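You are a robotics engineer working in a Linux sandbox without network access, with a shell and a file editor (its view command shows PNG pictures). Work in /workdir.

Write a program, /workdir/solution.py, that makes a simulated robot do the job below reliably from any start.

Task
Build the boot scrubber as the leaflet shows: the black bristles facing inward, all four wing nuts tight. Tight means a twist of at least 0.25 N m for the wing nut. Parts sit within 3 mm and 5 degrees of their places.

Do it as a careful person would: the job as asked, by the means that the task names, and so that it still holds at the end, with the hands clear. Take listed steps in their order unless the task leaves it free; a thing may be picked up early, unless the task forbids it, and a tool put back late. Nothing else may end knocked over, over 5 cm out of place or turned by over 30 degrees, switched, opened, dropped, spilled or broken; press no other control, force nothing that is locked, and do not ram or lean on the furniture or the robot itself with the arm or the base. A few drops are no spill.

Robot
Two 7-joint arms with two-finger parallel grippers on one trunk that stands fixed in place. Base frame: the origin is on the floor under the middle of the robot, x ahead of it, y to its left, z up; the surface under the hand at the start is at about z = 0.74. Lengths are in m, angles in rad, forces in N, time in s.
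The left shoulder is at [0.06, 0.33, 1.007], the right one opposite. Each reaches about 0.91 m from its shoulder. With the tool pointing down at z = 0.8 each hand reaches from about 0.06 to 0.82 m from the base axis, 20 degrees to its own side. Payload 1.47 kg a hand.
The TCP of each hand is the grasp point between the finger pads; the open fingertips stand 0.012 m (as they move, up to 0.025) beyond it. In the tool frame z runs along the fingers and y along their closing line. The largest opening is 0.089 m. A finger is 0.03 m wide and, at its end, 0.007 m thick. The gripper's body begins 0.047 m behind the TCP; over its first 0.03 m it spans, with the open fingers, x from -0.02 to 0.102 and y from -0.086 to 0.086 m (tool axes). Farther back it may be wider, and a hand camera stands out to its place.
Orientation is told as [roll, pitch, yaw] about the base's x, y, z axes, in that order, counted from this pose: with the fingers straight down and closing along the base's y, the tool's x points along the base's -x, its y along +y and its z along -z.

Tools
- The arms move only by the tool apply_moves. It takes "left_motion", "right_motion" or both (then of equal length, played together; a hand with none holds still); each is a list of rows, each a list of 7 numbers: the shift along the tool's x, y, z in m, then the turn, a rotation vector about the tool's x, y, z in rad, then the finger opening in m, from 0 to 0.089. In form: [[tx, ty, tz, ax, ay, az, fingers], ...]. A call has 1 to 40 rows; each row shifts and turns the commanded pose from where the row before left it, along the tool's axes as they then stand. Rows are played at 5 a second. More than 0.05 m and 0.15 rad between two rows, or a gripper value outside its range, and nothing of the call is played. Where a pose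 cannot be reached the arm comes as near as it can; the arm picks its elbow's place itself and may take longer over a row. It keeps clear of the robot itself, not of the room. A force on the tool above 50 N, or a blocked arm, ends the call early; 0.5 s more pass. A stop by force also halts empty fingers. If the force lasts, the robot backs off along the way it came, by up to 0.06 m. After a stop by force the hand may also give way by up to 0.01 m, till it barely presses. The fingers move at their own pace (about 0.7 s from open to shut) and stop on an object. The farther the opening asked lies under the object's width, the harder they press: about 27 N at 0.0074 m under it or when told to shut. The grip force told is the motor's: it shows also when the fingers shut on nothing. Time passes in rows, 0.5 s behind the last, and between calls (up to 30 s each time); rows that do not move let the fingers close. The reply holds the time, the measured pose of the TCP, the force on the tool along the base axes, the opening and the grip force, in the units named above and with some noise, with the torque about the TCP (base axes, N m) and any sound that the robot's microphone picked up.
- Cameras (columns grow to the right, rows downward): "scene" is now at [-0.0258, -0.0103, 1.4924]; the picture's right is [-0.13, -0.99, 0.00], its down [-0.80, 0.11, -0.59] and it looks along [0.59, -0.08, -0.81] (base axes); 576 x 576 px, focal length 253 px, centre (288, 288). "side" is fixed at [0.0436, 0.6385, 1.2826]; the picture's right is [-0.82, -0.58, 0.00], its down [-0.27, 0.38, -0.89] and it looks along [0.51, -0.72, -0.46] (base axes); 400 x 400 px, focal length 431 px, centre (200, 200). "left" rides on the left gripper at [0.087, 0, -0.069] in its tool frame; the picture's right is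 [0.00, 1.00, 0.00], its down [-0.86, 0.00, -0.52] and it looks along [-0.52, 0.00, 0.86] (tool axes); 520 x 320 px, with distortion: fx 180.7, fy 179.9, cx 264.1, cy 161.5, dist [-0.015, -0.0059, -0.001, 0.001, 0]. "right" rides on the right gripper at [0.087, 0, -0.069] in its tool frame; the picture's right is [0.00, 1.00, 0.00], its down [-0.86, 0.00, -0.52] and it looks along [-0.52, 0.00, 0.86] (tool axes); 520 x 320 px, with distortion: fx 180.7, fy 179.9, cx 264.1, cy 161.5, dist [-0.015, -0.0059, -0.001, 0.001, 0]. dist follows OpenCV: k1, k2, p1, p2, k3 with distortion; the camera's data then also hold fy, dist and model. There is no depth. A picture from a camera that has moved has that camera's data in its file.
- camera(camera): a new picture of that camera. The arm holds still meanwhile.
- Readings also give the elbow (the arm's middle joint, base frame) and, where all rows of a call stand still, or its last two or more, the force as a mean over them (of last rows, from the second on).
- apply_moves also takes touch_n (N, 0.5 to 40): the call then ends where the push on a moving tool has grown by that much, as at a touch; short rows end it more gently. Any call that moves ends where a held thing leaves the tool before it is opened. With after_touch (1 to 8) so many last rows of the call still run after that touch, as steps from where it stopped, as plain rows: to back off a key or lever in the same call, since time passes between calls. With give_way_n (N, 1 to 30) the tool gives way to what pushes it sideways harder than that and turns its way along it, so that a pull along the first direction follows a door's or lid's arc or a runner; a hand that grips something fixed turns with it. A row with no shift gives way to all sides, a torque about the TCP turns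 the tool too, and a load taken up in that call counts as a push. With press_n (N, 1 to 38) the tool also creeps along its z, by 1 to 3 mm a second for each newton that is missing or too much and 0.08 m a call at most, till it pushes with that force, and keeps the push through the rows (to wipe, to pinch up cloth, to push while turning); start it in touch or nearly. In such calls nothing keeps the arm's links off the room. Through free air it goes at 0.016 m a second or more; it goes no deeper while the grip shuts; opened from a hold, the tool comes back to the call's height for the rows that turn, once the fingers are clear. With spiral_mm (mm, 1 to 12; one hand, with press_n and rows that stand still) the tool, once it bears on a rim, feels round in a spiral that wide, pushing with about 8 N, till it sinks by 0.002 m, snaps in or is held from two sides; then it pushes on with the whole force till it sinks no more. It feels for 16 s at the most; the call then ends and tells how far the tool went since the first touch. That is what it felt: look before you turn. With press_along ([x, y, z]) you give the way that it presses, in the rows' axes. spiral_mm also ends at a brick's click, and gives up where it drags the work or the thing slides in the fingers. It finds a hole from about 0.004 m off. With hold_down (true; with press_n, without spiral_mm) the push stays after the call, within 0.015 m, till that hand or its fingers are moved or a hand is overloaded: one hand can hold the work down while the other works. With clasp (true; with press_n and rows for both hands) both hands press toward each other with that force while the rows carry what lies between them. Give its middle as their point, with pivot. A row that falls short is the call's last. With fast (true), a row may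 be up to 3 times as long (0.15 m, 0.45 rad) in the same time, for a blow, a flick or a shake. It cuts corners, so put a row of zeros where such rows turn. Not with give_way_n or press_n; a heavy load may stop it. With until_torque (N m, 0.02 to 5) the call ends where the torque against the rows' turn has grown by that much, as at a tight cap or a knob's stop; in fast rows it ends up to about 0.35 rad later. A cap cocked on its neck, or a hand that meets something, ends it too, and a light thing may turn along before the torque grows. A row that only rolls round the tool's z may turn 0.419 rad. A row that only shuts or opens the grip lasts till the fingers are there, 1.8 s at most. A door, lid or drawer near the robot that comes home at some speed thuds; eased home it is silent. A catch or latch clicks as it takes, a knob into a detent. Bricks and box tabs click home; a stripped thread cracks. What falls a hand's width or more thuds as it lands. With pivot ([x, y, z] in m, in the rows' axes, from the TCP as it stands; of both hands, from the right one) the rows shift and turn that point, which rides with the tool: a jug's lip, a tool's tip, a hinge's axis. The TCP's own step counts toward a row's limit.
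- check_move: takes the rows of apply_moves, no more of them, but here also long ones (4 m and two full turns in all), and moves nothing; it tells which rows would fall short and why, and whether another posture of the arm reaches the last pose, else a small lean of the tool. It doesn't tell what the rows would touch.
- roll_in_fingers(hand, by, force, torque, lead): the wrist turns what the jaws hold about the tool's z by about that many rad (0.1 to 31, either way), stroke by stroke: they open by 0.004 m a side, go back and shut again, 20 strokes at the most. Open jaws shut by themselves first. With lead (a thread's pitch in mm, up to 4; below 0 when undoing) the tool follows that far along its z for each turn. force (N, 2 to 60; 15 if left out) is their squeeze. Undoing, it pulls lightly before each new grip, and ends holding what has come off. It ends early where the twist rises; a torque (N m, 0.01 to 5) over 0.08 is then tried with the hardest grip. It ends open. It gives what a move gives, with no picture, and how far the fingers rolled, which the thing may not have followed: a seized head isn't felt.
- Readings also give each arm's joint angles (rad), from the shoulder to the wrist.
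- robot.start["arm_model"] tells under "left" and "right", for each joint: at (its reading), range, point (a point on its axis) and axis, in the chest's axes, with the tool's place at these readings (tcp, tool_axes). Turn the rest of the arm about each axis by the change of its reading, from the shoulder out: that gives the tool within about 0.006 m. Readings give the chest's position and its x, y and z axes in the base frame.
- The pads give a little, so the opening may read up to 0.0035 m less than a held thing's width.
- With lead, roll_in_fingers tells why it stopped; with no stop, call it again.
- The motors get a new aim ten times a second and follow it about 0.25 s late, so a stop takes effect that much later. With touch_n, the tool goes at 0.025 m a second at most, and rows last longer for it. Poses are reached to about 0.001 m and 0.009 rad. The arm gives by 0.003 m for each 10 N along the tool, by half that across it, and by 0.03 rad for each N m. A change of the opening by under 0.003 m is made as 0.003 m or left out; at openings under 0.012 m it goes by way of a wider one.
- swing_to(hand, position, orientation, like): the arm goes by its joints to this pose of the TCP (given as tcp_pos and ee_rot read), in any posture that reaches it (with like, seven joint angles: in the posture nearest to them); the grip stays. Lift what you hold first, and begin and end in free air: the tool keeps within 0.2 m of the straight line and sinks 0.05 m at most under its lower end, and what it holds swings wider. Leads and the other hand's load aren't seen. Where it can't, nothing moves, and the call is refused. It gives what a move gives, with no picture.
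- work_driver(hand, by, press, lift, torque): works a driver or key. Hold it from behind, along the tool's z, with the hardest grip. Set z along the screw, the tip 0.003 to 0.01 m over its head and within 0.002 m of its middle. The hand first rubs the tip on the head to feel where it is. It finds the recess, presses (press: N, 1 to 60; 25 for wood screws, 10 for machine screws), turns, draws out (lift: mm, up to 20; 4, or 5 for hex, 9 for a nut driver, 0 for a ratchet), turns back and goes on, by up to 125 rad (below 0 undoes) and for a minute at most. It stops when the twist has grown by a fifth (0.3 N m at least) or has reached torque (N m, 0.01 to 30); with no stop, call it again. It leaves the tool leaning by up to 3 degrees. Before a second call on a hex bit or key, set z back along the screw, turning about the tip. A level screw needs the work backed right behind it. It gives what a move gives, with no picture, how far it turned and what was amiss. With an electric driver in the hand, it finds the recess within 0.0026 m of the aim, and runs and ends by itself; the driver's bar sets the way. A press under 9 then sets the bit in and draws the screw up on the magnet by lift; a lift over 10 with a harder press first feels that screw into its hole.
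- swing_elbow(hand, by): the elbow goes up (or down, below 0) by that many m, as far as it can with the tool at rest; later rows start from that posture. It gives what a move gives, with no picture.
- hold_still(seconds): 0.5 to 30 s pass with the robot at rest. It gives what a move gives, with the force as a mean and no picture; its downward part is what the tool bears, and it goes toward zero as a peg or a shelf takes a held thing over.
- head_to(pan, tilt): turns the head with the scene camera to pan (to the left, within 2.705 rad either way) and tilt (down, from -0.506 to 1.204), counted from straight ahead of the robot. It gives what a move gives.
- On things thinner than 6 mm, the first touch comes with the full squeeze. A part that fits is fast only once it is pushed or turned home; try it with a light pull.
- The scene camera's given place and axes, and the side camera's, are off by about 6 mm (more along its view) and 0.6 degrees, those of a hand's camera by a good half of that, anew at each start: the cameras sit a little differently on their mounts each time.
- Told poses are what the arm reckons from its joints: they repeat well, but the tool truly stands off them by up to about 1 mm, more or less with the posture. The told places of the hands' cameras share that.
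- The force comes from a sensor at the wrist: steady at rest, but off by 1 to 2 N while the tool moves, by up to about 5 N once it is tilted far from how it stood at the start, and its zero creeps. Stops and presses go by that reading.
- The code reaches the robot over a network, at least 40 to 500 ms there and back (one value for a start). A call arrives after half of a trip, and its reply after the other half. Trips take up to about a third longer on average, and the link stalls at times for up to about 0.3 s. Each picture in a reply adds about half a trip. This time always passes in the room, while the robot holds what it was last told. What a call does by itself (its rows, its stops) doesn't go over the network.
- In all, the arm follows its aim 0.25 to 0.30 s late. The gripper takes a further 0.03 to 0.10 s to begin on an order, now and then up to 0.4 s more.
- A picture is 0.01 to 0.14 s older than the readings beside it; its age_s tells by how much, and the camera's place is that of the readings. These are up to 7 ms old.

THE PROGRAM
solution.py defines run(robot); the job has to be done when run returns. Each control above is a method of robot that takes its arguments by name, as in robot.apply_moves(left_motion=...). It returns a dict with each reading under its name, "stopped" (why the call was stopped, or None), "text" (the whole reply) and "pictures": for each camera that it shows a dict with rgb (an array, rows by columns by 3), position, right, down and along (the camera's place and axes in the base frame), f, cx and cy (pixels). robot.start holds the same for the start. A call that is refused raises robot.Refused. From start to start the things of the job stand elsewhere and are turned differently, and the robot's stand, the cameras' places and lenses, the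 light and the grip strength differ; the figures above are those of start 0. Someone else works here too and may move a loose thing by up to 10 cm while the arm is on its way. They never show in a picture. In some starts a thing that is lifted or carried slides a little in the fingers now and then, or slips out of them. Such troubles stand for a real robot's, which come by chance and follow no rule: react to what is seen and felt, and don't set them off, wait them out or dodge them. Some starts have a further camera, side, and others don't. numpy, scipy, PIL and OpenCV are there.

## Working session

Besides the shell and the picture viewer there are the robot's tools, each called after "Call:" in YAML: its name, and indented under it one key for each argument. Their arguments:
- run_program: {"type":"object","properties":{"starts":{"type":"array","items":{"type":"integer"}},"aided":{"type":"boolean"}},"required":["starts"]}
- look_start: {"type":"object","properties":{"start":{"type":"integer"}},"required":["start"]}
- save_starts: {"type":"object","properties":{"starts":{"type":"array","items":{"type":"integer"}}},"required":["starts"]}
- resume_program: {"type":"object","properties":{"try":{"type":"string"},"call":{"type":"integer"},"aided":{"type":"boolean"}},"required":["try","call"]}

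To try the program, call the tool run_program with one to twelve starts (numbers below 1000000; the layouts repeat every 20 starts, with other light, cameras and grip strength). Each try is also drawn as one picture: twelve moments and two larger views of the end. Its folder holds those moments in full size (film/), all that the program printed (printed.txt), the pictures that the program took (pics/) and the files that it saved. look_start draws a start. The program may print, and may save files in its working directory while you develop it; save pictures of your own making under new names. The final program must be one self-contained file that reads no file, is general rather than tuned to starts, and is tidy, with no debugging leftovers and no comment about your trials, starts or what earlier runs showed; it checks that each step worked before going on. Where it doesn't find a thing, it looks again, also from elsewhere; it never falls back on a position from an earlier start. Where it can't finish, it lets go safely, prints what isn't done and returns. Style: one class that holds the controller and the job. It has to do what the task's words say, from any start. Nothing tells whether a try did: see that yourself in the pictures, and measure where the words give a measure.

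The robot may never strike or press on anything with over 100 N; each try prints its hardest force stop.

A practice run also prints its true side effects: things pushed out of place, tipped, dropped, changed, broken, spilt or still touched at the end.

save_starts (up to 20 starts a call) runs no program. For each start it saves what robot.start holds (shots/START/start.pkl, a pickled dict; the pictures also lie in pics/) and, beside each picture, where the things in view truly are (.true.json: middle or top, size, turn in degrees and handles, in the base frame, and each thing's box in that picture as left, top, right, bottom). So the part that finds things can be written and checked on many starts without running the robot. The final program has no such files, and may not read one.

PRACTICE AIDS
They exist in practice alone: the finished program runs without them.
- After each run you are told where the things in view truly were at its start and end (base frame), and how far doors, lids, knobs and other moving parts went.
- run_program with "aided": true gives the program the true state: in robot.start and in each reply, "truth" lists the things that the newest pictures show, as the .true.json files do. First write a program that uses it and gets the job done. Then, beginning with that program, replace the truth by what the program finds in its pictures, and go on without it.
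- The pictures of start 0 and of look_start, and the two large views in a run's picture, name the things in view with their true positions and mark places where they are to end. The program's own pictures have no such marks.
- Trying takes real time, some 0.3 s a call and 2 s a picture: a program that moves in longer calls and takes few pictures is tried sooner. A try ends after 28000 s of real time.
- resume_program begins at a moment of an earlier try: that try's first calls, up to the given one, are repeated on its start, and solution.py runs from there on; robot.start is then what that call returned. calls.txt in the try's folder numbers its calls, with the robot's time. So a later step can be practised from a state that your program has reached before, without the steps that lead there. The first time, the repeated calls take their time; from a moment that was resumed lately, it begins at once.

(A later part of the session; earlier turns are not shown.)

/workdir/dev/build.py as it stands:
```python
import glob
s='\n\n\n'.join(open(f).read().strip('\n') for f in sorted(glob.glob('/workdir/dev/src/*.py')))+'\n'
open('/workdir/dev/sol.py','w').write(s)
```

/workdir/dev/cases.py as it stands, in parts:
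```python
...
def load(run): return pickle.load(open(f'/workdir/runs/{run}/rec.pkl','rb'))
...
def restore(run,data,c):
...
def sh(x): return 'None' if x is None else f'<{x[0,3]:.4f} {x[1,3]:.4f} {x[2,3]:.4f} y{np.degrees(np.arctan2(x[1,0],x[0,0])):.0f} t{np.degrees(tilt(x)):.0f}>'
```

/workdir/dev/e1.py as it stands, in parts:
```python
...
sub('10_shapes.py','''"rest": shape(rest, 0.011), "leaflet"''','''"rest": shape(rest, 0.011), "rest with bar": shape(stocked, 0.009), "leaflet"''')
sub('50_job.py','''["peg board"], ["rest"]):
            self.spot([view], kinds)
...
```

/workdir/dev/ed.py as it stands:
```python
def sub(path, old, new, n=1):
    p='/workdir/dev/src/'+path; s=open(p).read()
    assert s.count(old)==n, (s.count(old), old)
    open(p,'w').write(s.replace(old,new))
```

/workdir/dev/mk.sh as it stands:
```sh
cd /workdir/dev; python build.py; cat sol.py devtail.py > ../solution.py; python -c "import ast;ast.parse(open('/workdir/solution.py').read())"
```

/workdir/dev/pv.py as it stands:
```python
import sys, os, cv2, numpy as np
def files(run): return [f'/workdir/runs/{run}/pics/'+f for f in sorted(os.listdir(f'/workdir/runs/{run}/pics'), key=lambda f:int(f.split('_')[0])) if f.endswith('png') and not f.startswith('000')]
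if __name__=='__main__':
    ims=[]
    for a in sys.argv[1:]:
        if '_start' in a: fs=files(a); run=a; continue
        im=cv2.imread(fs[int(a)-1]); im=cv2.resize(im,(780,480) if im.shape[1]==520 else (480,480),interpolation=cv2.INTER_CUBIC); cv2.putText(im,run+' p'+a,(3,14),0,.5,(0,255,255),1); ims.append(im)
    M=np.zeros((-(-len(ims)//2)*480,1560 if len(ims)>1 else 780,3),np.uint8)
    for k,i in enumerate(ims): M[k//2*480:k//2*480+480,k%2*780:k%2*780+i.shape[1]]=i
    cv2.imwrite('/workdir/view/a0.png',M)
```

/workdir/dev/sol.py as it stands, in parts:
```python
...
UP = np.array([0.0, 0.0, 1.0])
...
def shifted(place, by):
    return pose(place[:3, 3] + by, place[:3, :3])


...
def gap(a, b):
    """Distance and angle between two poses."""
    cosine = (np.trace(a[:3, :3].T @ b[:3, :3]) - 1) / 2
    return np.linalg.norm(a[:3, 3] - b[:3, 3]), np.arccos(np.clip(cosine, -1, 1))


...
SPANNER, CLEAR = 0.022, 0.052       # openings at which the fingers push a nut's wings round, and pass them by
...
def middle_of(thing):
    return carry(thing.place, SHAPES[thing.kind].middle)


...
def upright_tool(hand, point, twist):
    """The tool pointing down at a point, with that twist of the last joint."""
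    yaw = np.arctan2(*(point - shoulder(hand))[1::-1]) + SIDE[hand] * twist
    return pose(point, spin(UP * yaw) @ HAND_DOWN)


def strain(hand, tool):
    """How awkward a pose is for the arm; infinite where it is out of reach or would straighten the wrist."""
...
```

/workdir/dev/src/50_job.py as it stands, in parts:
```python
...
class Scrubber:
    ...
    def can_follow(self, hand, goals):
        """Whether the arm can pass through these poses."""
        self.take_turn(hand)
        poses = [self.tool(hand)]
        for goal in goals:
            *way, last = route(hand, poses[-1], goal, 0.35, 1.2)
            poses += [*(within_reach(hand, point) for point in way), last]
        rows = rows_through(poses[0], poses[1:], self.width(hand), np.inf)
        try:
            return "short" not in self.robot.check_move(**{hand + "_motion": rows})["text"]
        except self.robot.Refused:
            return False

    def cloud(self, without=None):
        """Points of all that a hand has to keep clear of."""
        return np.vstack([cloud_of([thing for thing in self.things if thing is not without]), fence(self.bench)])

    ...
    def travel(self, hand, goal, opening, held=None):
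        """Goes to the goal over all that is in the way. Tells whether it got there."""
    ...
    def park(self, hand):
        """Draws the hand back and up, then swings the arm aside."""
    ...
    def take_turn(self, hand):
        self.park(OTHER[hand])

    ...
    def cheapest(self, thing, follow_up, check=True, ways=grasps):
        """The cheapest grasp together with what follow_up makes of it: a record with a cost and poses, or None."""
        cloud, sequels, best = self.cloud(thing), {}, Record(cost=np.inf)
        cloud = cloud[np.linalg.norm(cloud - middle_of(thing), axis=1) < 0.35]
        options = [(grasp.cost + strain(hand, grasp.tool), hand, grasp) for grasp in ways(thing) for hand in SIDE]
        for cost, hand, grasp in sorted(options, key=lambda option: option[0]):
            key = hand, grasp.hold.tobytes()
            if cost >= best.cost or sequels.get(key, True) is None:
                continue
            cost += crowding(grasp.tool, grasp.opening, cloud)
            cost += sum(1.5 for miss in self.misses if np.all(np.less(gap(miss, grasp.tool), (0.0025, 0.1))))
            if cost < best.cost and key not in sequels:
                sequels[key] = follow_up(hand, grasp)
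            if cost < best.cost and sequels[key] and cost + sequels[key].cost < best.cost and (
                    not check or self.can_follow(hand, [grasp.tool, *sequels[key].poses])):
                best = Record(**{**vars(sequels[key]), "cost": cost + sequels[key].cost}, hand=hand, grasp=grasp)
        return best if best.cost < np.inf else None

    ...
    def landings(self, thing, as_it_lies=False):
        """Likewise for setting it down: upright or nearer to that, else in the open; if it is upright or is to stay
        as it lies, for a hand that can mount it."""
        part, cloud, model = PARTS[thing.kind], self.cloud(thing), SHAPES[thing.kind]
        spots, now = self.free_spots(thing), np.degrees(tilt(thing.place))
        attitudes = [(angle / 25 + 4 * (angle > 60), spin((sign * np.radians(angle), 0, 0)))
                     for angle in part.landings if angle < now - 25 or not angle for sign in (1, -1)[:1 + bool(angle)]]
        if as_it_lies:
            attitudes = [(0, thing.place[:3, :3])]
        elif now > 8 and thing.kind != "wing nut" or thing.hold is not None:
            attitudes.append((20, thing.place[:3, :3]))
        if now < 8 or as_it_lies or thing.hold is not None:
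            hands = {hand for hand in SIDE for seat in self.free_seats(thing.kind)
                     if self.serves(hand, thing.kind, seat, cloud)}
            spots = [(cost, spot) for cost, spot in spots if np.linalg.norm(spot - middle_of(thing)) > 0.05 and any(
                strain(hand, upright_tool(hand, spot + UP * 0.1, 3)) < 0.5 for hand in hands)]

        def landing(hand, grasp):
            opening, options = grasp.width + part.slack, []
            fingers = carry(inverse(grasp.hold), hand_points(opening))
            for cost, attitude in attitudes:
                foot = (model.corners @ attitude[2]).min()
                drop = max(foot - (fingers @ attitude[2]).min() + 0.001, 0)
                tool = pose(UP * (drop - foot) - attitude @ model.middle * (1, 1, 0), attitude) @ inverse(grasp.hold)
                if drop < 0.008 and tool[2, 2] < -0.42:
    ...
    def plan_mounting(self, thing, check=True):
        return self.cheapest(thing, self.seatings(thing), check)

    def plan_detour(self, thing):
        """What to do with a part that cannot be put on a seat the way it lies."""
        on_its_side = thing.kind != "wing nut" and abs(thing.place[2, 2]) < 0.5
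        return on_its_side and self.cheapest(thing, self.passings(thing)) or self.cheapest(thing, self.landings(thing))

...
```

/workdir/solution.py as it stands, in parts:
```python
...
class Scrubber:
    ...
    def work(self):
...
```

```bash
cd /workdir/dev; f=../runs/024_start134/log.txt; grep -n "ARM" $f | awk -F: '{print $1}' | awk 'NR==1||$1>p+3{print} {p=$1}' | while read n; do sed -n "$((n-2)),$((n))p" $f | cut -c1-200; echo; done | head -40; wc -l ../runs/029_start154/calls.txt; diff <(grep -A12 "def park" ../runs/024_start134/solution.py) <(grep -A12 "def park" sol.py); grep -c "too far across" ../runs/024_start134/solution.py
```

```text
 390 p 72    771   plan_mounting = plan(right c3.1 seat3 ax0 w0.041 op0.055 gc0.2 <0.2336 0.3734 0.7699 y122.3 t168.5> tw2.3 -> <0.4855 0.0187 0.8698 y88.5 t168.6> tw2.2)  wing nut<0.2320 0.3759 0.740
 392 p 72    777       swing_to left [-0.627, -0.86, -0.042, 2.484, -0.033, 1.52, -2.201] [-0.093, 0.222, 1.238]
 393 p 72    785    ARM right hand out of reach, approached as far as the arm can row 32 (row 32: the arm would meet the robot's body; short by 0.006 m and 0.017 rad)

 419 p 74    808    track = True  rest<0.2797 0.2133 0.7393 y86.0 t0.2> cpu0.0 sup [0.96] 1
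 419 p 74    808    recognise = None  wing nut<0.2320 0.3759 0.7400 y32.3 t0.0> cpu0.1 sup [0.12] 1
 420 p 74    809    ARM right hand out of reach, approached as far as the arm can row 1 (row 1: the arm would meet the other arm; short by 0.016 m and 0.0 rad)

 444 p 76    828   inspect = False  wing nut<0.2320 0.3759 0.7400 y32.3 t0.0> ERR[-123.   350.9  -92.5] tt0 cpu0.8
 444 p 76    828   plan_mounting = plan(right c3.1 seat2 ax0 w0.041 op0.055 gc0.0 <0.3026 -0.3022 0.7677 y-2.6 t180.0> tw3.3 -> <0.4800 -0.1883 0.8678 y-1.5 t179.9> tw3.5)  wing nut<0.3026 -0.3022 0.7
 445 p 76    830    ARM right hand out of reach, approached as far as the arm can row 1 (row 1: the arm would meet the other arm; short by 0.021 m and 0.0 rad)

 574 p 80    937    recognise = None  wing nut<0.3026 -0.3022 0.7400 y87.4 t0.0> cpu0.1 sup [0.0] 1
 574 p 80    937   inspect = False  wing nut<0.3026 -0.3022 0.7400 y87.4 t0.0> ERR[ 4.6 -4.2 -8.5] tt0 cpu1.1
 575 p 80    938   ARM right hand out of reach, approached as far as the arm can row 1 (row 1: the arm would meet the other arm; short by 0.004 m and 0.0 rad)

709 ../runs/029_start154/calls.txt
0
```

```bash
cd /workdir/dev; python - <<'EOF'
from ed import sub
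sub('50_job.py','''    def cloud(self, without=None):''','''    def get_set(self, hand, goals):
        """Likewise for an empty hand, whose arm may first unwind its joints by parking."""
        if hand not in self.parked and self.can_follow(hand, goals):
            return True
        self.park(hand)
        return self.can_follow(hand, goals)

    def cloud(self, without=None):''')
sub('50_job.py','not check or self.can_follow(hand, [grasp.tool','not check or self.get_set(hand, [grasp.tool')
sub('50_job.py','''        self.take_turn(hand)
        self.travel(hand, shifted(start, UP * 0.03), CLEAR)
''','''        self.get_set(hand, [start])
        if not self.travel(hand, shifted(start, UP * 0.03), CLEAR):
            return 0.0
''')
sub('50_job.py','''            spots = [(cost, spot) for cost, spot in spots if np.linalg.norm(spot - middle_of(thing)) > 0.05 and any(
                strain(hand, upright_tool(hand, spot + UP * 0.1, 3)) < 0.5 for hand in hands)]
''','''            takers = [{hand for hand in hands if strain(hand, upright_tool(hand, spot + UP * 0.1, 3)) < 0.5}
                      for _, spot in spots]
            spots = [(cost + 2 * (now < 8 and able == {thing.hand}), spot) for (cost, spot), able in zip(spots, takers)
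                     if able and np.linalg.norm(spot - middle_of(thing)) > 0.05]
            spots.sort(key=lambda pair: pair[0])
''')
sub('50_job.py','''        as it lies, for a hand that can mount it."""''','''        as it lies, for a hand that can mount it, and rather not only for the one that had it last."""''')
EOF
python build.py; python unused.py; cat > t_oh.py <<'EOF'
from cases import *
import glob,os
run='030_start169'; data=load(run)
for c in [c for c in data[2] if c['name']=='plan_detour'][:3]:
    job,(thing,)=restore(run,data,c); job.parked={'left','right'}; p=job.plan_detour(thing); print(thing.hand,sh(thing.place),'->',p.hand,sh(p.poses[-1]),'was',sh(c['result'].poses[-1]))
    thing.place=p.poses[-1]@p.grasp.hold; job.robot.check_move=lambda **k:{'text':'short' if 'right_motion' in k else ''}; q=job.plan_mounting(thing); print('   then',q and (q.hand,q.seat))
for run in sorted(glob.glob('/workdir/runs/02[46]_*')+glob.glob('/workdir/runs/030_start1[78]*')+glob.glob('/workdir/runs/030_start166')):
    run=os.path.basename(run); data=load(run)
    for c in data[2]:
        if c['name'] in('plan_detour','plan_scoop') and c['result']:
            job,(thing,)=restore(run,data,c); job.parked={'left','right'}; p=getattr(job,c['name'])(thing)
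            if not p or gap(p.poses[-1],c['result'].poses[-1])[0]>0.01: print(run,c['name'],thing.kind,thing.hand,sh(thing.place),'->',p and sh(p.poses[-1]),'was',sh(c['result'].poses[-1]))
EOF
python t_oh.py; sh mk.sh
```

```text
unused method __init__
unused top run
unused fields []
long []
None <0.3781 -0.3650 0.7460 y163 t40> -> right <0.4523 -0.3710 0.7706 y-120 t164> was <0.4523 -0.3710 0.7706 y-120 t164>
   then None
right <0.4499 -0.3751 0.7407 y60 t0> -> right <0.5000 -0.4250 0.7677 y-90 t180> was <0.5000 -0.4250 0.7677 y-90 t180>
   then None
right <0.5005 -0.4245 0.7407 y1 t0> -> right <0.4250 -0.1501 0.7690 y-90 t180> was <0.5501 -0.3750 0.7690 y-0 t180>
   then None
024_start135 plan_detour wing nut right <0.4991 -0.2169 0.7489 y-2 t93> -> <0.4999 -0.2372 0.7648 y90 t117> was <0.4912 -0.2160 0.7689 y-33 t128>
```

Call:
run_program:
  starts: [169]

```text
start 169: the program ran to its end; ended at 1202 s after 664 calls; force stops 0; side effects: none; picture: runs/031_start169/film.png
truly, at the start (base frame, m): scrubber frame middle [0.488, 0.031, 0.794], turned -96.0 degrees; sole brush middle [0.564, 0.249, 0.761], turned -98.0 degrees; side brush middle [0.434, 0.407, 0.76], turned -7.0 degrees; sole brush middle [0.485, -0.176, 0.761], turned -87.0 degrees; side brush middle [0.508, -0.283, 0.76], turned -77.0 degrees; mud bar middle [0.349, 0.294, 0.766], turned -96.0 degrees; wing nut middle [0.384, -0.365, 0.754], turned -18.0 degrees; wing nut middle [0.318, -0.015, 0.751], turned 93.0 degrees; wing nut middle [0.438, -0.407, 0.751], turned -31.0 degrees; wing nut middle [0.495, -0.387, 0.751], turned -106.0 degrees; peg board middle [0.349, -0.255, 0.748], turned -90.0 degrees; slotted rest middle [0.349, 0.294, 0.748], turned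 -96.0 degrees; scrubber leaflet middle [0.747, -0.081, 0.873], turned -86.0 degrees
truly, at the end (base frame, m): scrubber frame middle [0.488, 0.031, 0.794], turned -96.0 degrees; sole brush middle [0.503, 0.061, 0.773], turned -96.0 degrees; side brush middle [0.51, 0.12, 0.812], turned -96.0 degrees; sole brush middle [0.497, -0.001, 0.773], turned -96.0 degrees; side brush middle [0.491, -0.061, 0.812], turned 84.0 degrees; mud bar middle [0.391, 0.041, 0.774], turned -96.0 degrees; wing nut middle [0.576, 0.127, 0.843], turned -95.0 degrees; wing nut middle [0.425, -0.068, 0.843], turned 63.0 degrees; wing nut middle [0.446, 0.141, 0.843], turned -6.0 degrees; wing nut middle [0.554, -0.082, 0.843], turned -90.0 degrees; slotted rest middle [0.348, 0.294, 0.748], turned -95.0 degrees; peg board middle [0.349, -0.255, 0.748], turned -90.0 degrees
The boot scrubber is built.
```

```bash
cd /workdir/dev; f=../runs/031_start169/log.txt; n=$(grep -n "> mount wing nut" $f | tail -1 | cut -d: -f1); tail -n +$n $f | grep -E "> pick|CHECK|swing_to|tighten =" | cut -c1-215; for f in ../runs/03[01]*/log.txt; do echo "$(echo $f | cut -d/ -f3) drops $(grep -c 'left the tool' $f) failedpicks $(grep -c 'pick = False' $f) arm $(grep -c ARM $f) twists $(grep 'tighten =' $f | sed 's/.*tighten = \([0-9.]*\).*/\1/' | cut -c1-4 | tr '\n' ' ')"; done
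```

```text
 529 p 89    965   > pick wing nut<0.3780 -0.3651 0.7455 y162.7 t39.0> plan(right c2.0 seatNone ax1 w0.018 op0.032 gc0.4 <0.3940 -0.3651 0.7720 y-14.7 t156.1> tw3.3 -> <0.4522 -0.3712 0.7707 y-120.0 t164.4> tw5.3)
 547 p 93   1001   > pick wing nut<0.4502 -0.3750 0.7404 y58.7 t0.0> plan(right c1.8 seat3 ax0 w0.041 op0.055 gc0.0 <0.4502 -0.3750 0.7681 y-31.3 t180.0> tw3.6 -> <0.5759 0.1279 0.8677 y24.2 t179.9> tw3.4)
 658 p 99   1189    tighten = 0.6100  wing nut<0.5761 0.1271 0.8321 y-97.7 t0.2> cpu0.2
 664 p101   1202     swing_to right [-0.628, -0.864, -0.042, 2.487, -0.033, 1.517, -2.203] [-0.094, -0.2209, 1.2371]
030_start166 drops 1 failedpicks 1 arm 0 twists 0.60 0.56 0.59 0.59 
030_start169 drops 0 failedpicks 0 arm 0 twists 0.61 0.80 0.85 
030_start170 drops 0 failedpicks 0 arm 0 twists 0.60 0.58 0.55 0.79 
030_start171 drops 5 failedpicks 0 arm 0 twists 0.55 0.92 0.56 0.59 
030_start177 drops 3 failedpicks 0 arm 0 twists 0.57 0.55 0.57 0.71 
030_start178 drops 0 failedpicks 0 arm 0 twists 0.60 0.60 0.56 0.59 
030_start179 drops 1 failedpicks 0 arm 0 twists 0.56 0.50 0.53 0.49 
030_start180 drops 2 failedpicks 0 arm 0 twists 0.61 0.56 0.69 0.61 
031_start169 drops 1 failedpicks 1 arm 0 twists 0.57 0.71 0.79 0.61 
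```

```bash
cd /workdir/dev; cat mkres.py; sed -n '570,574p' ../runs/030_start169/calls.txt | cut -c1-120
```

```text
# mkres.py RUN KIND INDEX: prints a tail that restores the beliefs at that mount call
import sys,pickle,base64
from cases import *
run,kind,k=sys.argv[1],sys.argv[2],int(sys.argv[3])
st,rec,cs=load(run)
c=[c for c in cs if c['name']=='mount' and c['args'][0]==kind][k]
print('call',c['n'],file=sys.stderr)
print('_STATE=%r'%base64.b64encode(pickle.dumps((c['things'],c['bench'],c['corr'],c['read']))).decode())
print('''
def _restore(job):
    import base64
    job.things,job.bench,job.corrections,read=_pk.loads(base64.b64decode(_STATE)); job.readings={**read,**job.readings}
    job.frame=next(t for t in job.things if t.kind=='frame'); job.frame_sure=True
''')
570 991.0 s camera
571 995.0 s apply_moves
572 996.8 s swing_elbow
573 996.8 s camera
574 997.5 s check_move
```

```bash
cd /workdir/dev; sh mk.sh; python - >> ../solution.py <<'EOF'
import pickle,base64
from cases import *
st,rec,cs=load('030_start169'); c=next(c for c in cs if c['name']=='plan_mounting' and c['n']==573)
print('_STATE=%r'%base64.b64encode(pickle.dumps((c['things'],c['bench'],c['corr'],c['read']))).decode())
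print('''
def _TEST(job):
    import base64
    job.things,job.bench,job.corrections,read=_pk.loads(base64.b64decode(_STATE)); job.readings={**read,**job.readings}
    job.frame=next(t for t in job.things if t.kind=='frame'); job.frame_sure=True; job.parked={'left'}
    job.survey=lambda: None
    job.work()
''')
EOF
```

```text
Traceback (most recent call last):
  File "<stdin>", line 3, in <module>
StopIteration
```

Call:
resume_program:
  try: "030_start169"
  call: 572

```text
start 169: the program ran to its end; ended at 1012 s after 10 calls; force stops 0; side effects: none; picture: runs/032_start169/film.png
truly, at the start (base frame, m): scrubber frame middle [0.488, 0.031, 0.794], turned -96.0 degrees; sole brush middle [0.564, 0.249, 0.761], turned -98.0 degrees; side brush middle [0.434, 0.407, 0.76], turned -7.0 degrees; sole brush middle [0.485, -0.176, 0.761], turned -87.0 degrees; side brush middle [0.508, -0.283, 0.76], turned -77.0 degrees; mud bar middle [0.349, 0.294, 0.766], turned -96.0 degrees; wing nut middle [0.384, -0.365, 0.754], turned -18.0 degrees; wing nut middle [0.318, -0.015, 0.751], turned 93.0 degrees; wing nut middle [0.438, -0.407, 0.751], turned -31.0 degrees; wing nut middle [0.495, -0.387, 0.751], turned -106.0 degrees; peg board middle [0.349, -0.255, 0.748], turned -90.0 degrees; slotted rest middle [0.349, 0.294, 0.748], turned -96.0 degrees; scrubber leaflet middle [0.747, -0.081, 0.873], turned -86.0 degrees
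truly, at the end (base frame, m): scrubber frame middle [0.488, 0.031, 0.794], turned -96.0 degrees; sole brush middle [0.503, 0.06, 0.773], turned -96.0 degrees; side brush middle [0.51, 0.12, 0.812], turned -96.0 degrees; sole brush middle [0.497, -0.002, 0.773], turned -96.0 degrees; side brush middle [0.49, -0.061, 0.812], turned 84.0 degrees; mud bar middle [0.39, 0.042, 0.774], turned -96.0 degrees; wing nut middle [0.5, -0.424, 0.751], turned -180.0 degrees; wing nut middle [0.424, -0.068, 0.843], turned 56.0 degrees; wing nut middle [0.446, 0.141, 0.843], turned -2.0 degrees; wing nut middle [0.554, -0.082, 0.843], turned -92.0 degrees; slotted rest middle [0.348, 0.294, 0.748], turned -96.0 degrees; peg board middle [0.349, -0.255, 0.748], turned -90.0 degrees
Not finished: the frame was not found; still to be mounted: 2 x sole brush, 1 x mud bar, 2 x side brush, 4 x wing nut.
```

```bash
cd /workdir/dev; cp sol.py ../solution.py; f=$(ls -d ../runs/032*)/log.txt; grep -E "> pick|CHECK|swing_to|tighten =" $f | cut -c1-200
```

```text
   2 p  0   1000      swing_to left [-0.628, -0.866, -0.045, 2.489, -0.031, 1.513, -2.201] [-0.0948, 0.2211, 1.2371]
   4 p  0   1007      swing_to right [-0.627, -0.864, -0.04, 2.487, -0.033, 1.517, -2.197] [-0.094, -0.2212, 1.237]
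```

```bash
cd /workdir/dev; sh mk.sh; python - >> ../solution.py <<'EOF'
import pickle,base64
from cases import *
st,rec,cs=load('030_start169'); c=next(c for c in cs if c['name']=='plan_detour' and c['n']>=573)
print('_STATE=%r'%base64.b64encode(pickle.dumps((c['things'],c['bench'],c['corr'],c['read']))).decode())
print('''
def _TEST(job):
    import base64
    job.things,job.bench,job.corrections,read=_pk.loads(base64.b64decode(_STATE)); job.readings={**read,**job.readings}
    job.frame=next(t for t in job.things if t.kind=='frame'); job.frame_sure=True; job.parked={'left'}
    job.survey=lambda: None
    job.work()
''')
EOF
tail -8 ../solution.py | cut -c1-120; grep -c "def get_set" ../solution.py
```

```text
def _TEST(job):
    import base64
    job.things,job.bench,job.corrections,read=_pk.loads(base64.b64decode(_STATE)); job.readings={**read,**job.readings}
    job.frame=next(t for t in job.things if t.kind=='frame'); job.frame_sure=True; job.parked={'left'}
    job.survey=lambda: None
    job.work()

1
```

Call:
resume_program:
  try: "030_start169"
  call: 572

```text
start 169: the program ran to its end; ended at 1200 s after 115 calls; force stops 0; side effects: none; picture: runs/033_start169/film.png
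truly, at the start (base frame, m): scrubber frame middle [0.488, 0.031, 0.794], turned -96.0 degrees; sole brush middle [0.564, 0.249, 0.761], turned -98.0 degrees; side brush middle [0.434, 0.407, 0.76], turned -7.0 degrees; sole brush middle [0.485, -0.176, 0.761], turned -87.0 degrees; side brush middle [0.508, -0.283, 0.76], turned -77.0 degrees; mud bar middle [0.349, 0.294, 0.766], turned -96.0 degrees; wing nut middle [0.384, -0.365, 0.754], turned -18.0 degrees; wing nut middle [0.318, -0.015, 0.751], turned 93.0 degrees; wing nut middle [0.438, -0.407, 0.751], turned -31.0 degrees; wing nut middle [0.495, -0.387, 0.751], turned -106.0 degrees; peg board middle [0.349, -0.255, 0.748], turned -90.0 degrees; slotted rest middle [0.349, 0.294, 0.748], turned -96.0 degrees; scrubber leaflet middle [0.747, -0.081, 0.873], turned -86.0 degrees
truly, at the end (base frame, m): scrubber frame middle [0.488, 0.031, 0.794], turned -96.0 degrees; sole brush middle [0.503, 0.06, 0.773], turned -96.0 degrees; side brush middle [0.51, 0.12, 0.812], turned -96.0 degrees; sole brush middle [0.497, -0.002, 0.773], turned -96.0 degrees; side brush middle [0.49, -0.061, 0.812], turned 84.0 degrees; mud bar middle [0.39, 0.042, 0.774], turned -96.0 degrees; wing nut middle [0.576, 0.127, 0.843], turned -151.0 degrees; wing nut middle [0.424, -0.068, 0.843], turned 57.0 degrees; wing nut middle [0.446, 0.141, 0.843], turned -2.0 degrees; wing nut middle [0.554, -0.082, 0.843], turned -92.0 degrees; slotted rest middle [0.348, 0.294, 0.748], turned -96.0 degrees; peg board middle [0.349, -0.255, 0.748], turned -90.0 degrees
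The boot scrubber is built.
```

```bash
cd /workdir/dev; f=../runs/033_start169/log.txt; grep -E "> pick|CHECK|swing_to|tighten =" $f | cut -c1-200; sh mk.sh; grep -c _STATE ../solution.py
```

```text
   5 p  2   1004    CHECK right hand would fall short: row 7, 8 (row 7: joint 1 at its end (1 is at the shoulder); short by 0.067 m and 0.105 rad; another posture of the arm reaches the last pose)
   7 p  2   1011       swing_to right [-0.63, -0.86, -0.042, 2.484, -0.031, 1.52, -2.201] [-0.0931, -0.221, 1.238]
   8 p  2   1011   > pick wing nut<0.5003 -0.4241 0.7403 y-179.2 t0.0> plan(right c1.8 seat3 ax0 w0.041 op0.055 gc0.0 <0.5003 -0.4241 0.7680 y-89.2 t180.0> tw4.5 -> <0.5756 0.1276 0.8678 y-35.8 t179.9
 109 p  8   1187    tighten = 0.5900  wing nut<0.5757 0.1269 0.8319 y-150.5 t0.3> cpu0.2
 115 p 10   1200     swing_to right [-0.627, -0.86, -0.045, 2.484, -0.035, 1.52, -2.203] [-0.0942, -0.2219, 1.2382]
0
```

Call:
run_program:
  starts: [181,182,183,184,185,187,188,192,193,194,195,196]

```text
start 181: the program ran to its end; ended at 1213 s after 631 calls; force stops 0; side effects: none; picture: runs/034_start181/film.png
truly, at the start (base frame, m): scrubber frame middle [0.516, -0.056, 0.794], turned -12.0 degrees; sole brush middle [0.617, 0.173, 0.761], turned 117.0 degrees; side brush middle [0.467, 0.322, 0.76], turned 108.0 degrees; sole brush middle [0.591, -0.245, 0.761], turned -91.0 degrees; side brush middle [0.522, -0.352, 0.76], turned -91.0 degrees; mud bar middle [0.322, 0.187, 0.766], turned -89.0 degrees; wing nut middle [0.31, -0.023, 0.751], turned 127.0 degrees; wing nut middle [0.318, -0.157, 0.751], turned -102.0 degrees; wing nut middle [0.383, -0.519, 0.751], turned 151.0 degrees; wing nut middle [0.521, -0.439, 0.751],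 turned 178.0 degrees; peg board middle [0.349, -0.355, 0.748], turned -90.0 degrees; slotted rest middle [0.322, 0.187, 0.748], turned -89.0 degrees
truly, at the end (base frame, m): scrubber frame middle [0.516, -0.056, 0.794], turned -12.0 degrees; sole brush middle [0.488, -0.038, 0.773], turned 169.0 degrees; side brush middle [0.608, -0.062, 0.812], turned 168.0 degrees; sole brush middle [0.549, -0.05, 0.773], turned -12.0 degrees; side brush middle [0.428, -0.025, 0.812], turned -12.0 degrees; mud bar middle [0.497, -0.152, 0.774], turned 168.0 degrees; wing nut middle [0.428, 0.041, 0.843], turned 112.0 degrees; wing nut middle [0.402, -0.086, 0.843], turned -128.0 degrees; wing nut middle [0.634, -0.002, 0.843], turned 169.0 degrees; peg board middle [0.349, -0.355, 0.748], turned -90.0 degrees; slotted rest middle [0.322, 0.187, 0.748], turned -89.0 degrees
The boot scrubber is built.

start 182: the program ran to its end; ended at 1199 s after 633 calls; force stops 0; side effects: none; picture: runs/034_start182/film.png
truly, at the start (base frame, m): scrubber frame middle [0.483, 0.077, 0.794], turned -98.0 degrees; sole brush middle [0.481, 0.286, 0.761], turned -89.0 degrees; side brush middle [0.554, 0.439, 0.76], turned 49.0 degrees; sole brush middle [0.581, -0.16, 0.761], turned 80.0 degrees; side brush middle [0.443, -0.392, 0.76], turned 2.0 degrees; mud bar middle [0.38, 0.402, 0.766], turned -97.0 degrees; wing nut middle [0.517, -0.245, 0.751], turned -62.0 degrees; wing nut middle [0.315, 0.19, 0.751], turned -80.0 degrees; wing nut middle [0.305, -0.262, 0.751], turned -96.0 degrees; wing nut middle [0.388, -0.13, 0.759], turned -176.0 degrees; peg board middle [0.365, -0.214, 0.748], turned -92.0 degrees; slotted rest middle [0.38, 0.402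, 0.748], turned -97.0 degrees
truly, at the end (base frame, m): scrubber frame middle [0.483, 0.077, 0.794], turned -98.0 degrees; sole brush middle [0.5, 0.106, 0.773], turned -98.0 degrees; side brush middle [0.509, 0.166, 0.812], turned -99.0 degrees; sole brush middle [0.491, 0.044, 0.773], turned 82.0 degrees; side brush middle [0.482, -0.015, 0.812], turned 82.0 degrees; mud bar middle [0.386, 0.091, 0.774], turned -98.0 degrees; wing nut middle [0.544, -0.038, 0.843], turned -63.0 degrees; wing nut middle [0.446, 0.188, 0.843], turned -94.0 degrees; wing nut middle [0.415, -0.019, 0.843], turned -87.0 degrees; wing nut middle [0.575, 0.169, 0.843], turned -155.0 degrees; slotted rest middle [0.38, 0.402, 0.748], turned -98.0 degrees; peg board middle [0.367, -0.214, 0.748], turned -93.0 degrees
The boot scrubber is built.

start 183: the program ran to its end; ended at 1255 s after 618 calls; force stops 0; side effects: none; picture: runs/034_start183/film.png
truly, at the start (base frame, m): scrubber frame middle [0.45, 0.029, 0.794], turned -81.0 degrees; sole brush middle [0.432, 0.269, 0.761], turned -93.0 degrees; side brush middle [0.563, 0.384, 0.76], turned 70.0 degrees; sole brush middle [0.449, -0.191, 0.761], turned -87.0 degrees; side brush middle [0.531, -0.319, 0.76], turned -131.0 degrees; mud bar middle [0.282, 0.321, 0.766], turned -99.0 degrees; wing nut middle [0.27, -0.007, 0.751], turned -146.0 degrees; wing nut middle [0.299, -0.225, 0.759], turned 0.0 degrees; wing nut middle [0.255, -0.168, 0.751], turned 83.0 degrees; wing nut middle [0.373, -0.349, 0.751], turned 66.0 degrees; peg board middle [0.299, -0.255, 0.748], turned -90.0 degrees; slotted rest middle [0.282, 0.321, 0.748], turned -99.0 degrees; scrubber leaflet middle [0.745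, 0.061, 0.873], turned -80.0 degrees
truly, at the end (base frame, m): scrubber frame middle [0.449, 0.029, 0.794], turned -81.0 degrees; sole brush middle [0.457, 0.061, 0.773], turned -81.0 degrees; side brush middle [0.448, 0.12, 0.812], turned -81.0 degrees; sole brush middle [0.467, 0.0, 0.773], turned -81.0 degrees; side brush middle [0.476, -0.06, 0.812], turned 99.0 degrees; mud bar middle [0.353, 0.014, 0.774], turned -81.0 degrees; wing nut middle [0.413, -0.083, 0.843], turned 169.0 degrees; wing nut middle [0.51, 0.144, 0.843], turned -13.0 degrees; wing nut middle [0.382, 0.125, 0.843], turned 74.0 degrees; wing nut middle [0.542, -0.063, 0.843], turned 72.0 degrees; slotted rest middle [0.282, 0.321, 0.748], turned -99.0 degrees; peg board middle [0.299, -0.255, 0.748], turned -90.0 degrees
The boot scrubber is built.

start 184: the program ran to its end; ended at 1494 s after 729 calls; force stops 0; side effects: none; picture: runs/034_start184/film.png
truly, at the start (base frame, m): scrubber frame middle [0.442, 0.019, 0.794], turned -89.0 degrees; sole brush middle [0.458, 0.239, 0.761], turned -88.0 degrees; side brush middle [0.445, 0.377, 0.76], turned 126.0 degrees; sole brush middle [0.481, -0.171, 0.761], turned -92.0 degrees; side brush middle [0.429, -0.357, 0.76], turned -168.0 degrees; mud bar middle [0.287, 0.277, 0.766], turned -87.0 degrees; wing nut middle [0.325, -0.296, 0.759], turned 173.0 degrees; wing nut middle [0.291, 0.018, 0.751], turned -78.0 degrees; wing nut middle [0.253, -0.203, 0.751], turned -78.0 degrees; wing nut middle [0.353, -0.393, 0.748], turned 77.0 degrees; peg board middle [0.303, -0.276, 0.748], turned -92.0 degrees; slotted rest middle [0.287, 0.277, 0.748], turned -87.0 degrees; scrubber leaflet middle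 [0.758, 0.004, 0.873], turned -89.0 degrees
truly, at the end (base frame, m): scrubber frame middle [0.442, 0.019, 0.794], turned -89.0 degrees; sole brush middle [0.454, 0.051, 0.773], turned -89.0 degrees; side brush middle [0.454, 0.111, 0.812], turned -89.0 degrees; sole brush middle [0.454, -0.011, 0.773], turned -89.0 degrees; side brush middle [0.456, -0.071, 0.812], turned 91.0 degrees; mud bar middle [0.344, 0.017, 0.774], turned -89.0 degrees; wing nut middle [0.521, -0.084, 0.843], turned 155.0 degrees; wing nut middle [0.388, 0.124, 0.843], turned -86.0 degrees; wing nut middle [0.518, 0.126, 0.843], turned -51.0 degrees; wing nut middle [0.391, -0.086, 0.843], turned 6.0 degrees; slotted rest middle [0.287, 0.277, 0.748], turned -87.0 degrees; peg board middle [0.307, -0.277, 0.748], turned -91.0 degrees
The boot scrubber is built.

start 185: the program ran to its end; ended at 1326 s after 616 calls; force stops 0; side effects: none; picture: runs/034_start185/film.png
truly, at the start (base frame, m): scrubber frame middle [0.434, 0.049, 0.794], turned -90.0 degrees; sole brush middle [0.375, 0.295, 0.761], turned 4.0 degrees; side brush middle [0.527, 0.371, 0.76], turned -54.0 degrees; sole brush middle [0.485, -0.134, 0.761], turned -88.0 degrees; side brush middle [0.45, -0.26, 0.76], turned 84.0 degrees; mud bar middle [0.285, 0.328, 0.766], turned -99.0 degrees; wing nut middle [0.41, -0.436, 0.751], turned -64.0 degrees; wing nut middle [0.447, -0.341, 0.751], turned -139.0 degrees; wing nut middle [0.264, -0.102, 0.751], turned -74.0 degrees; wing nut middle [0.377, -0.363, 0.751], turned 0.0 degrees; peg board middle [0.299, -0.255, 0.748], turned -90.0 degrees; slotted rest middle [0.285, 0.328, 0.748], turned -99.0 degrees
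truly, at the end (base frame, m): scrubber frame middle [0.434, 0.049, 0.794], turned -90.0 degrees; sole brush middle [0.447, 0.08, 0.773], turned -90.0 degrees; side brush middle [0.447, 0.14, 0.812], turned -90.0 degrees; sole brush middle [0.447, 0.018, 0.773], turned -90.0 degrees; side brush middle [0.447, -0.042, 0.812], turned 90.0 degrees; mud bar middle [0.336, 0.049, 0.774], turned -90.0 degrees; wing nut middle [0.512, 0.154, 0.843], turned -20.0 degrees; wing nut middle [0.382, -0.056, 0.843], turned -114.0 degrees; wing nut middle [0.382, 0.154, 0.843], turned -55.0 degrees; wing nut middle [0.512, -0.056, 0.843], turned 8.0 degrees; slotted rest middle [0.285, 0.328, 0.748], turned -98.0 degrees; peg board middle [0.299, -0.255, 0.748], turned -90.0 degrees
The boot scrubber is built.

start 187: the program ran to its end; ended at 1471 s after 633 calls; force stops 0; side effects: none; picture: runs/034_start187/film.png
truly, at the start (base frame, m): scrubber frame middle [0.59, 0.026, 0.794], turned 92.0 degrees; sole brush middle [0.629, 0.257, 0.761], turned -78.0 degrees; side brush middle [0.663, 0.387, 0.76], turned -114.0 degrees; sole brush middle [0.593, -0.184, 0.761], turned 105.0 degrees; side brush middle [0.775, -0.318, 0.76], turned -69.0 degrees; mud bar middle [0.43, 0.248, 0.766], turned -85.0 degrees; wing nut middle [0.578, -0.423, 0.751], turned -97.0 degrees; wing nut middle [0.395, -0.203, 0.751], turned 160.0 degrees; wing nut middle [0.532, -0.3, 0.751], turned -160.0 degrees; wing nut middle [0.44, -0.147, 0.759], turned 8.0 degrees; peg board middle [0.449, -0.255, 0.748], turned -90.0 degrees; slotted rest middle [0.43, 0.248, 0.748], turned -85.0 degrees
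truly, at the end (base frame, m): scrubber frame middle [0.59, 0.026, 0.794], turned 92.0 degrees; sole brush middle [0.577, 0.056, 0.773], turned -87.0 degrees; side brush middle [0.574, 0.117, 0.812], turned -87.0 degrees; sole brush middle [0.579, -0.006, 0.773], turned 92.0 degrees; side brush middle [0.581, -0.066, 0.812], turned 92.0 degrees; mud bar middle [0.687, 0.031, 0.774], turned -88.0 degrees; wing nut middle [0.647, -0.077, 0.843], turned -85.0 degrees; wing nut middle [0.508, 0.128, 0.843], turned 155.0 degrees; wing nut middle [0.517, -0.082, 0.843], turned -169.0 degrees; wing nut middle [0.638, 0.133, 0.843], turned 5.0 degrees; slotted rest middle [0.43, 0.248, 0.748], turned -85.0 degrees; peg board middle [0.449, -0.255, 0.748], turned -90.0 degrees
The boot scrubber is built.

start 188: the program ran to its end; ended at 1192 s after 644 calls; force stops 0; side effects: none; picture: runs/034_start188/film.png
truly, at the start (base frame, m): scrubber frame middle [0.423, 0.005, 0.794], turned 173.0 degrees; sole brush middle [0.453, 0.194, 0.761], turned -85.0 degrees; side brush middle [0.503, 0.362, 0.76], turned 30.0 degrees; sole brush middle [0.477, -0.187, 0.761], turned -94.0 degrees; side brush middle [0.411, -0.392, 0.76], turned -8.0 degrees; mud bar middle [0.296, 0.286, 0.766], turned -80.0 degrees; wing nut middle [0.333, -0.45, 0.751], turned -177.0 degrees; wing nut middle [0.513, -0.264, 0.751], turned 51.0 degrees; wing nut middle [0.256, -0.472, 0.751], turned -84.0 degrees; wing nut middle [0.291, -0.203, 0.759], turned -20.0 degrees; scrubber leaflet middle [0.699, -0.008, 0.873], turned -92.0 degrees; peg board middle [0.294, -0.284, 0.748], turned -76.0 degrees
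truly, at the end (base frame, m): scrubber frame middle [0.423, 0.004, 0.794], turned 173.0 degrees; sole brush middle [0.391, -0.005, 0.773], turned 173.0 degrees; side brush middle [0.331, 0.003, 0.812], turned -7.0 degrees; sole brush middle [0.453, -0.011, 0.773], turned -7.0 degrees; side brush middle [0.512, -0.019, 0.812], turned 173.0 degrees; mud bar middle [0.436, 0.101, 0.774], turned 173.0 degrees; wing nut middle [0.309, -0.059, 0.843], turned -123.0 degrees; wing nut middle [0.517, -0.086, 0.843], turned 62.0 degrees; wing nut middle [0.534, 0.043, 0.843], turned -30.0 degrees; wing nut middle [0.326, 0.07, 0.843], turned -1.0 degrees; slotted rest middle [0.299, 0.286, 0.748], turned -80.0 degrees; peg board middle [0.294, -0.284, 0.748], turned -76.0 degrees
The boot scrubber is built.

start 192: the program ran to its end; ended at 1495 s after 733 calls; force stops 0; side effects: none; picture: runs/034_start192/film.png
truly, at the start (base frame, m): scrubber frame middle [0.479, -0.041, 0.794], turned -180.0 degrees; sole brush middle [0.518, 0.17, 0.761], turned 122.0 degrees; side brush middle [0.459, 0.335, 0.76], turned -54.0 degrees; sole brush middle [0.539, -0.211, 0.761], turned 98.0 degrees; side brush middle [0.501, -0.422, 0.76], turned -27.0 degrees; mud bar middle [0.365, 0.16, 0.766], turned -98.0 degrees; wing nut middle [0.346, -0.488, 0.751], turned 7.0 degrees; wing nut middle [0.378, -0.528, 0.751], turned 3.0 degrees; wing nut middle [0.509, -0.284, 0.751], turned 4.0 degrees; wing nut middle [0.312, -0.378, 0.759], turned -34.0 degrees; peg board middle [0.293, -0.33, 0.748], turned -82.0 degrees; slotted rest middle [0.365, 0.16, 0.748], turned -98.0 degrees
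truly, at the end (base frame, m): scrubber frame middle [0.479, -0.041, 0.794], turned -180.0 degrees; sole brush middle [0.447, -0.055, 0.773], turned 0.0 degrees; side brush middle [0.571, -0.053, 0.812], turned -180.0 degrees; sole brush middle [0.51, -0.053, 0.773], turned -180.0 degrees; side brush middle [0.388, -0.055, 0.812], turned 1.0 degrees; mud bar middle [0.479, 0.056, 0.774], turned -180.0 degrees; wing nut middle [0.374, -0.119, 0.843], turned 36.0 degrees; wing nut middle [0.374, 0.011, 0.843], turned 65.0 degrees; wing nut middle [0.584, -0.118, 0.843], turned 3.0 degrees; wing nut middle [0.584, 0.012, 0.843], turned 155.0 degrees; peg board middle [0.297, -0.333, 0.748], turned -81.0 degrees
The boot scrubber is built.

start 193: the program ran to its end; ended at 1275 s after 652 calls; force stops 0; side effects: none; picture: runs/034_start193/film.png
truly, at the start (base frame, m): scrubber frame middle [0.411, 0.08, 0.794], turned -89.0 degrees; sole brush middle [0.477, 0.322, 0.761], turned -130.0 degrees; side brush middle [0.504, 0.465, 0.76], turned -95.0 degrees; sole brush middle [0.588, 0.083, 0.761], turned -1.0 degrees; side brush middle [0.512, -0.189, 0.76], turned -85.0 degrees; mud bar middle [0.341, 0.336, 0.766], turned -95.0 degrees; wing nut middle [0.368, -0.232, 0.759], turned 114.0 degrees; wing nut middle [0.526, -0.309, 0.751], turned -172.0 degrees; wing nut middle [0.481, -0.256, 0.751], turned 166.0 degrees; wing nut middle [0.411, -0.391, 0.751], turned 100.0 degrees; peg board middle [0.357, -0.199, 0.748], turned -93.0 degrees; slotted rest middle [0.341, 0.336, 0.748], turned -95.0 degrees; scrubber leaflet middle [0.779, 0.064, 0.873], turned -100.0 degrees
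truly, at the end (base frame, m): scrubber frame middle [0.411, 0.08, 0.794], turned -89.0 degrees; sole brush middle [0.423, 0.111, 0.773], turned -90.0 degrees; side brush middle [0.423, 0.171, 0.812], turned -89.0 degrees; sole brush middle [0.424, 0.048, 0.773], turned -89.0 degrees; side brush middle [0.426, -0.011, 0.812], turned 90.0 degrees; mud bar middle [0.314, 0.079, 0.774], turned -90.0 degrees; wing nut middle [0.487, 0.186, 0.843], turned 121.0 degrees; wing nut middle [0.36, -0.026, 0.843], turned -148.0 degrees; wing nut middle [0.357, 0.184, 0.843], turned 154.0 degrees; slotted rest middle [0.341, 0.336, 0.748], turned -95.0 degrees; peg board middle [0.357, -0.199, 0.748], turned -93.0 degrees
The boot scrubber is built.

start 194: the program ran to its end; ended at 1251 s after 622 calls; force stops 0; side effects: none; picture: runs/034_start194/film.png
truly, at the start (base frame, m): scrubber frame middle [0.405, -0.081, 0.794], turned -91.0 degrees; sole brush middle [0.482, 0.127, 0.761], turned 102.0 degrees; side brush middle [0.478, 0.264, 0.76], turned -59.0 degrees; sole brush middle [0.431, -0.309, 0.761], turned -88.0 degrees; side brush middle [0.449, -0.471, 0.76], turned 171.0 degrees; mud bar middle [0.278, 0.214, 0.766], turned -94.0 degrees; wing nut middle [0.285, -0.519, 0.751], turned 165.0 degrees; wing nut middle [0.245, -0.217, 0.751], turned 62.0 degrees; wing nut middle [0.248, -0.385, 0.751], turned 108.0 degrees; wing nut middle [0.298, -0.298, 0.759], turned 79.0 degrees; scrubber leaflet middle [0.777, -0.034, 0.873], turned -88.0 degrees; peg board middle [0.299, -0.355, 0.748], turned -90.0 degrees; slotted rest middle [0.278, 0.214, 0.748], turned -94.0 degrees
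truly, at the end (base frame, m): scrubber frame middle [0.405, -0.081, 0.794], turned -91.0 degrees; sole brush middle [0.419, -0.051, 0.773], turned 88.0 degrees; side brush middle [0.421, 0.01, 0.812], turned -92.0 degrees; sole brush middle [0.417, -0.113, 0.773], turned -91.0 degrees; side brush middle [0.416, -0.172, 0.812], turned 89.0 degrees; mud bar middle [0.307, -0.078, 0.774], turned -92.0 degrees; wing nut middle [0.35, -0.185, 0.843], turned -143.0 degrees; wing nut middle [0.355, 0.025, 0.843], turned 62.0 degrees; wing nut middle [0.48, -0.188, 0.843], turned 121.0 degrees; wing nut middle [0.485, 0.022, 0.843], turned 97.0 degrees; peg board middle [0.299, -0.355, 0.748], turned -90.0 degrees; slotted rest middle [0.278, 0.214, 0.748], turned -94.0 degrees
The boot scrubber is built.

start 195: the program ran to its end; ended at 1495 s after 680 calls; force stops 0; side effects: none; picture: runs/034_start195/film.png
truly, at the start (base frame, m): scrubber frame middle [0.546, 0.072, 0.794], turned -93.0 degrees; sole brush middle [0.624, 0.303, 0.761], turned -82.0 degrees; side brush middle [0.551, 0.394, 0.76], turned -97.0 degrees; sole brush middle [0.596, -0.144, 0.761], turned -73.0 degrees; side brush middle [0.607, -0.305, 0.76], turned -147.0 degrees; mud bar middle [0.393, 0.325, 0.766], turned -102.0 degrees; wing nut middle [0.389, 0.131, 0.751], turned 134.0 degrees; wing nut middle [0.48, -0.382, 0.751], turned -101.0 degrees; wing nut middle [0.458, -0.219, 0.748], turned 93.0 degrees; wing nut middle [0.336, -0.226, 0.751], turned 91.0 degrees; peg board middle [0.407, -0.203, 0.748], turned -95.0 degrees; slotted rest middle [0.393, 0.325, 0.748], turned -102.0 degrees
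truly, at the end (base frame, m): scrubber frame middle [0.546, 0.072, 0.794], turned -93.0 degrees; sole brush middle [0.561, 0.102, 0.773], turned -93.0 degrees; side brush middle [0.565, 0.162, 0.812], turned -93.0 degrees; sole brush middle [0.558, 0.04, 0.773], turned -93.0 degrees; side brush middle [0.554, -0.021, 0.812], turned 87.0 degrees; mud bar middle [0.449, 0.077, 0.774], turned -93.0 degrees; wing nut middle [0.5, 0.179, 0.843], turned 123.0 degrees; wing nut middle [0.618, -0.038, 0.843], turned -87.0 degrees; wing nut middle [0.63, 0.172, 0.843], turned 58.0 degrees; wing nut middle [0.488, -0.03, 0.843], turned 89.0 degrees; slotted rest middle [0.393, 0.325, 0.748], turned -102.0 degrees; peg board middle [0.407, -0.203, 0.748], turned -95.0 degrees
The boot scrubber is built.

start 196: the program ran to its end; ended at 1689 s after 771 calls; force stops 0; side effects: none; picture: runs/034_start196/film.png
truly, at the start (base frame, m): scrubber frame middle [0.501, 0.034, 0.794], turned -97.0 degrees; sole brush middle [0.499, 0.23, 0.761], turned -93.0 degrees; side brush middle [0.635, 0.372, 0.76], turned -20.0 degrees; sole brush middle [0.539, -0.18, 0.761], turned -79.0 degrees; side brush middle [0.597, -0.273, 0.76], turned -90.0 degrees; mud bar middle [0.327, 0.313, 0.766], turned -94.0 degrees; wing nut middle [0.571, -0.345, 0.751], turned 53.0 degrees; wing nut middle [0.501, -0.436, 0.751], turned -63.0 degrees; wing nut middle [0.364, -0.34, 0.759], turned -49.0 degrees; wing nut middle [0.327, -0.428, 0.751], turned -123.0 degrees; peg board middle [0.365, -0.271, 0.748], turned -90.0 degrees; slotted rest middle [0.327, 0.313, 0.748], turned -94.0 degrees
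truly, at the end (base frame, m): scrubber frame middle [0.5, 0.035, 0.794], turned -97.0 degrees; sole brush middle [0.516, 0.064, 0.773], turned -96.0 degrees; side brush middle [0.523, 0.124, 0.812], turned -97.0 degrees; sole brush middle [0.509, 0.002, 0.773], turned -97.0 degrees; side brush middle [0.502, -0.058, 0.812], turned 83.0 degrees; mud bar middle [0.403, 0.046, 0.774], turned 83.0 degrees; wing nut middle [0.564, -0.079, 0.843], turned 62.0 degrees; wing nut middle [0.435, -0.063, 0.843], turned -27.0 degrees; wing nut middle [0.589, 0.13, 0.843], turned -35.0 degrees; wing nut middle [0.46, 0.145, 0.843], turned 87.0 degrees; slotted rest middle [0.327, 0.313, 0.748], turned -94.0 degrees; peg board middle [0.366, -0.271, 0.748], turned -90.0 degrees
The boot scrubber is built.
```

```bash
cd /workdir/dev; for f in ../runs/034*/log.txt; do echo "$(echo $f | cut -d/ -f3) drops $(grep -c 'left the tool' $f) failedpicks $(grep -c 'pick = False' $f) arm $(grep -c ARM $f) check $(grep -c CHECK $f) twists $(grep 'tighten =' $f | sed 's/.*tighten = \([0-9.]*\).*/\1/' | cut -c1-4 | tr '\n' ' ')"; done
python - <<'EOF'
import pv,re,numpy as np
from PIL import Image
ims=[]
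for run in ('034_start181','034_start193'):
    F=pv.files(run); ims.append(np.hstack([np.array(Image.open(f).convert('RGB')) for f in F[-2:]]))
    print([l.split('wing nut')[1][:40] for l in open(f'/workdir/runs/{run}/log.txt') if 'fasten =' in l])
Image.fromarray(np.vstack(ims)).save('/workdir/view/end34.png')
EOF
ls ../runs/034_start181/film
```

```text
034_start181 drops 2 failedpicks 0 arm 0 check 0 twists 0.87 0.84 0.55 0.56 
034_start182 drops 0 failedpicks 1 arm 0 check 0 twists 0.81 0.61 0.45 0.58 
034_start183 drops 0 failedpicks 0 arm 0 check 0 twists 0.57 0.53 0.54 0.56 
034_start184 drops 0 failedpicks 0 arm 0 check 0 twists 0.63 0.81 0.59 0.80 
034_start185 drops 3 failedpicks 0 arm 0 check 0 twists 0.78 0.82 0.57 0.50 
034_start187 drops 2 failedpicks 0 arm 0 check 0 twists 0.56 0.86 0.54 0.58 
034_start188 drops 0 failedpicks 0 arm 0 check 0 twists 0.62 0.55 0.52 0.59 
034_start192 drops 3 failedpicks 3 arm 0 check 0 twists 0.62 0.51 0.83 0.57 
034_start193 drops 3 failedpicks 0 arm 0 check 0 twists 0.91 0.56 0.61 0.70 
034_start194 drops 2 failedpicks 0 arm 0 check 0 twists 0.58 0.54 0.59 0.59 
034_start195 drops 0 failedpicks 0 arm 0 check 0 twists 0.65 0.79 0.72 0.88 
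034_start196 drops 4 failedpicks 0 arm 0 check 0 twists 0.56 0.55 0.57 0.54 
['<0.4030 -0.0868 0.8322 y-129.0 t0.3> cpu', '<0.4280 0.0406 0.8320 y111.6 t0.6> cpu1.', '<0.6082 -0.1298 0.8322 y174.6 t0.6> cpu1', '<0.6348 -0.0028 0.8320 y169.0 t0.0> cpu1']
['<0.4902 -0.0241 0.8320 y152.8 t0.4> cpu1', '<0.3603 -0.0258 0.8322 y-148.1 t0.2> cpu', '<0.3570 0.1834 0.8307 y-26.3 t0.2> cpu1.', '<0.4875 0.1858 0.8323 y-58.5 t0.3> cpu1.']
00_0s.png
01_44s.png
02_81s.png
03_138s.png
04_199s.png
05_286s.png
06_405s.png
07_560s.png
08_731s.png
09_901s.png
10_1052s.png
11_1213s.png
```

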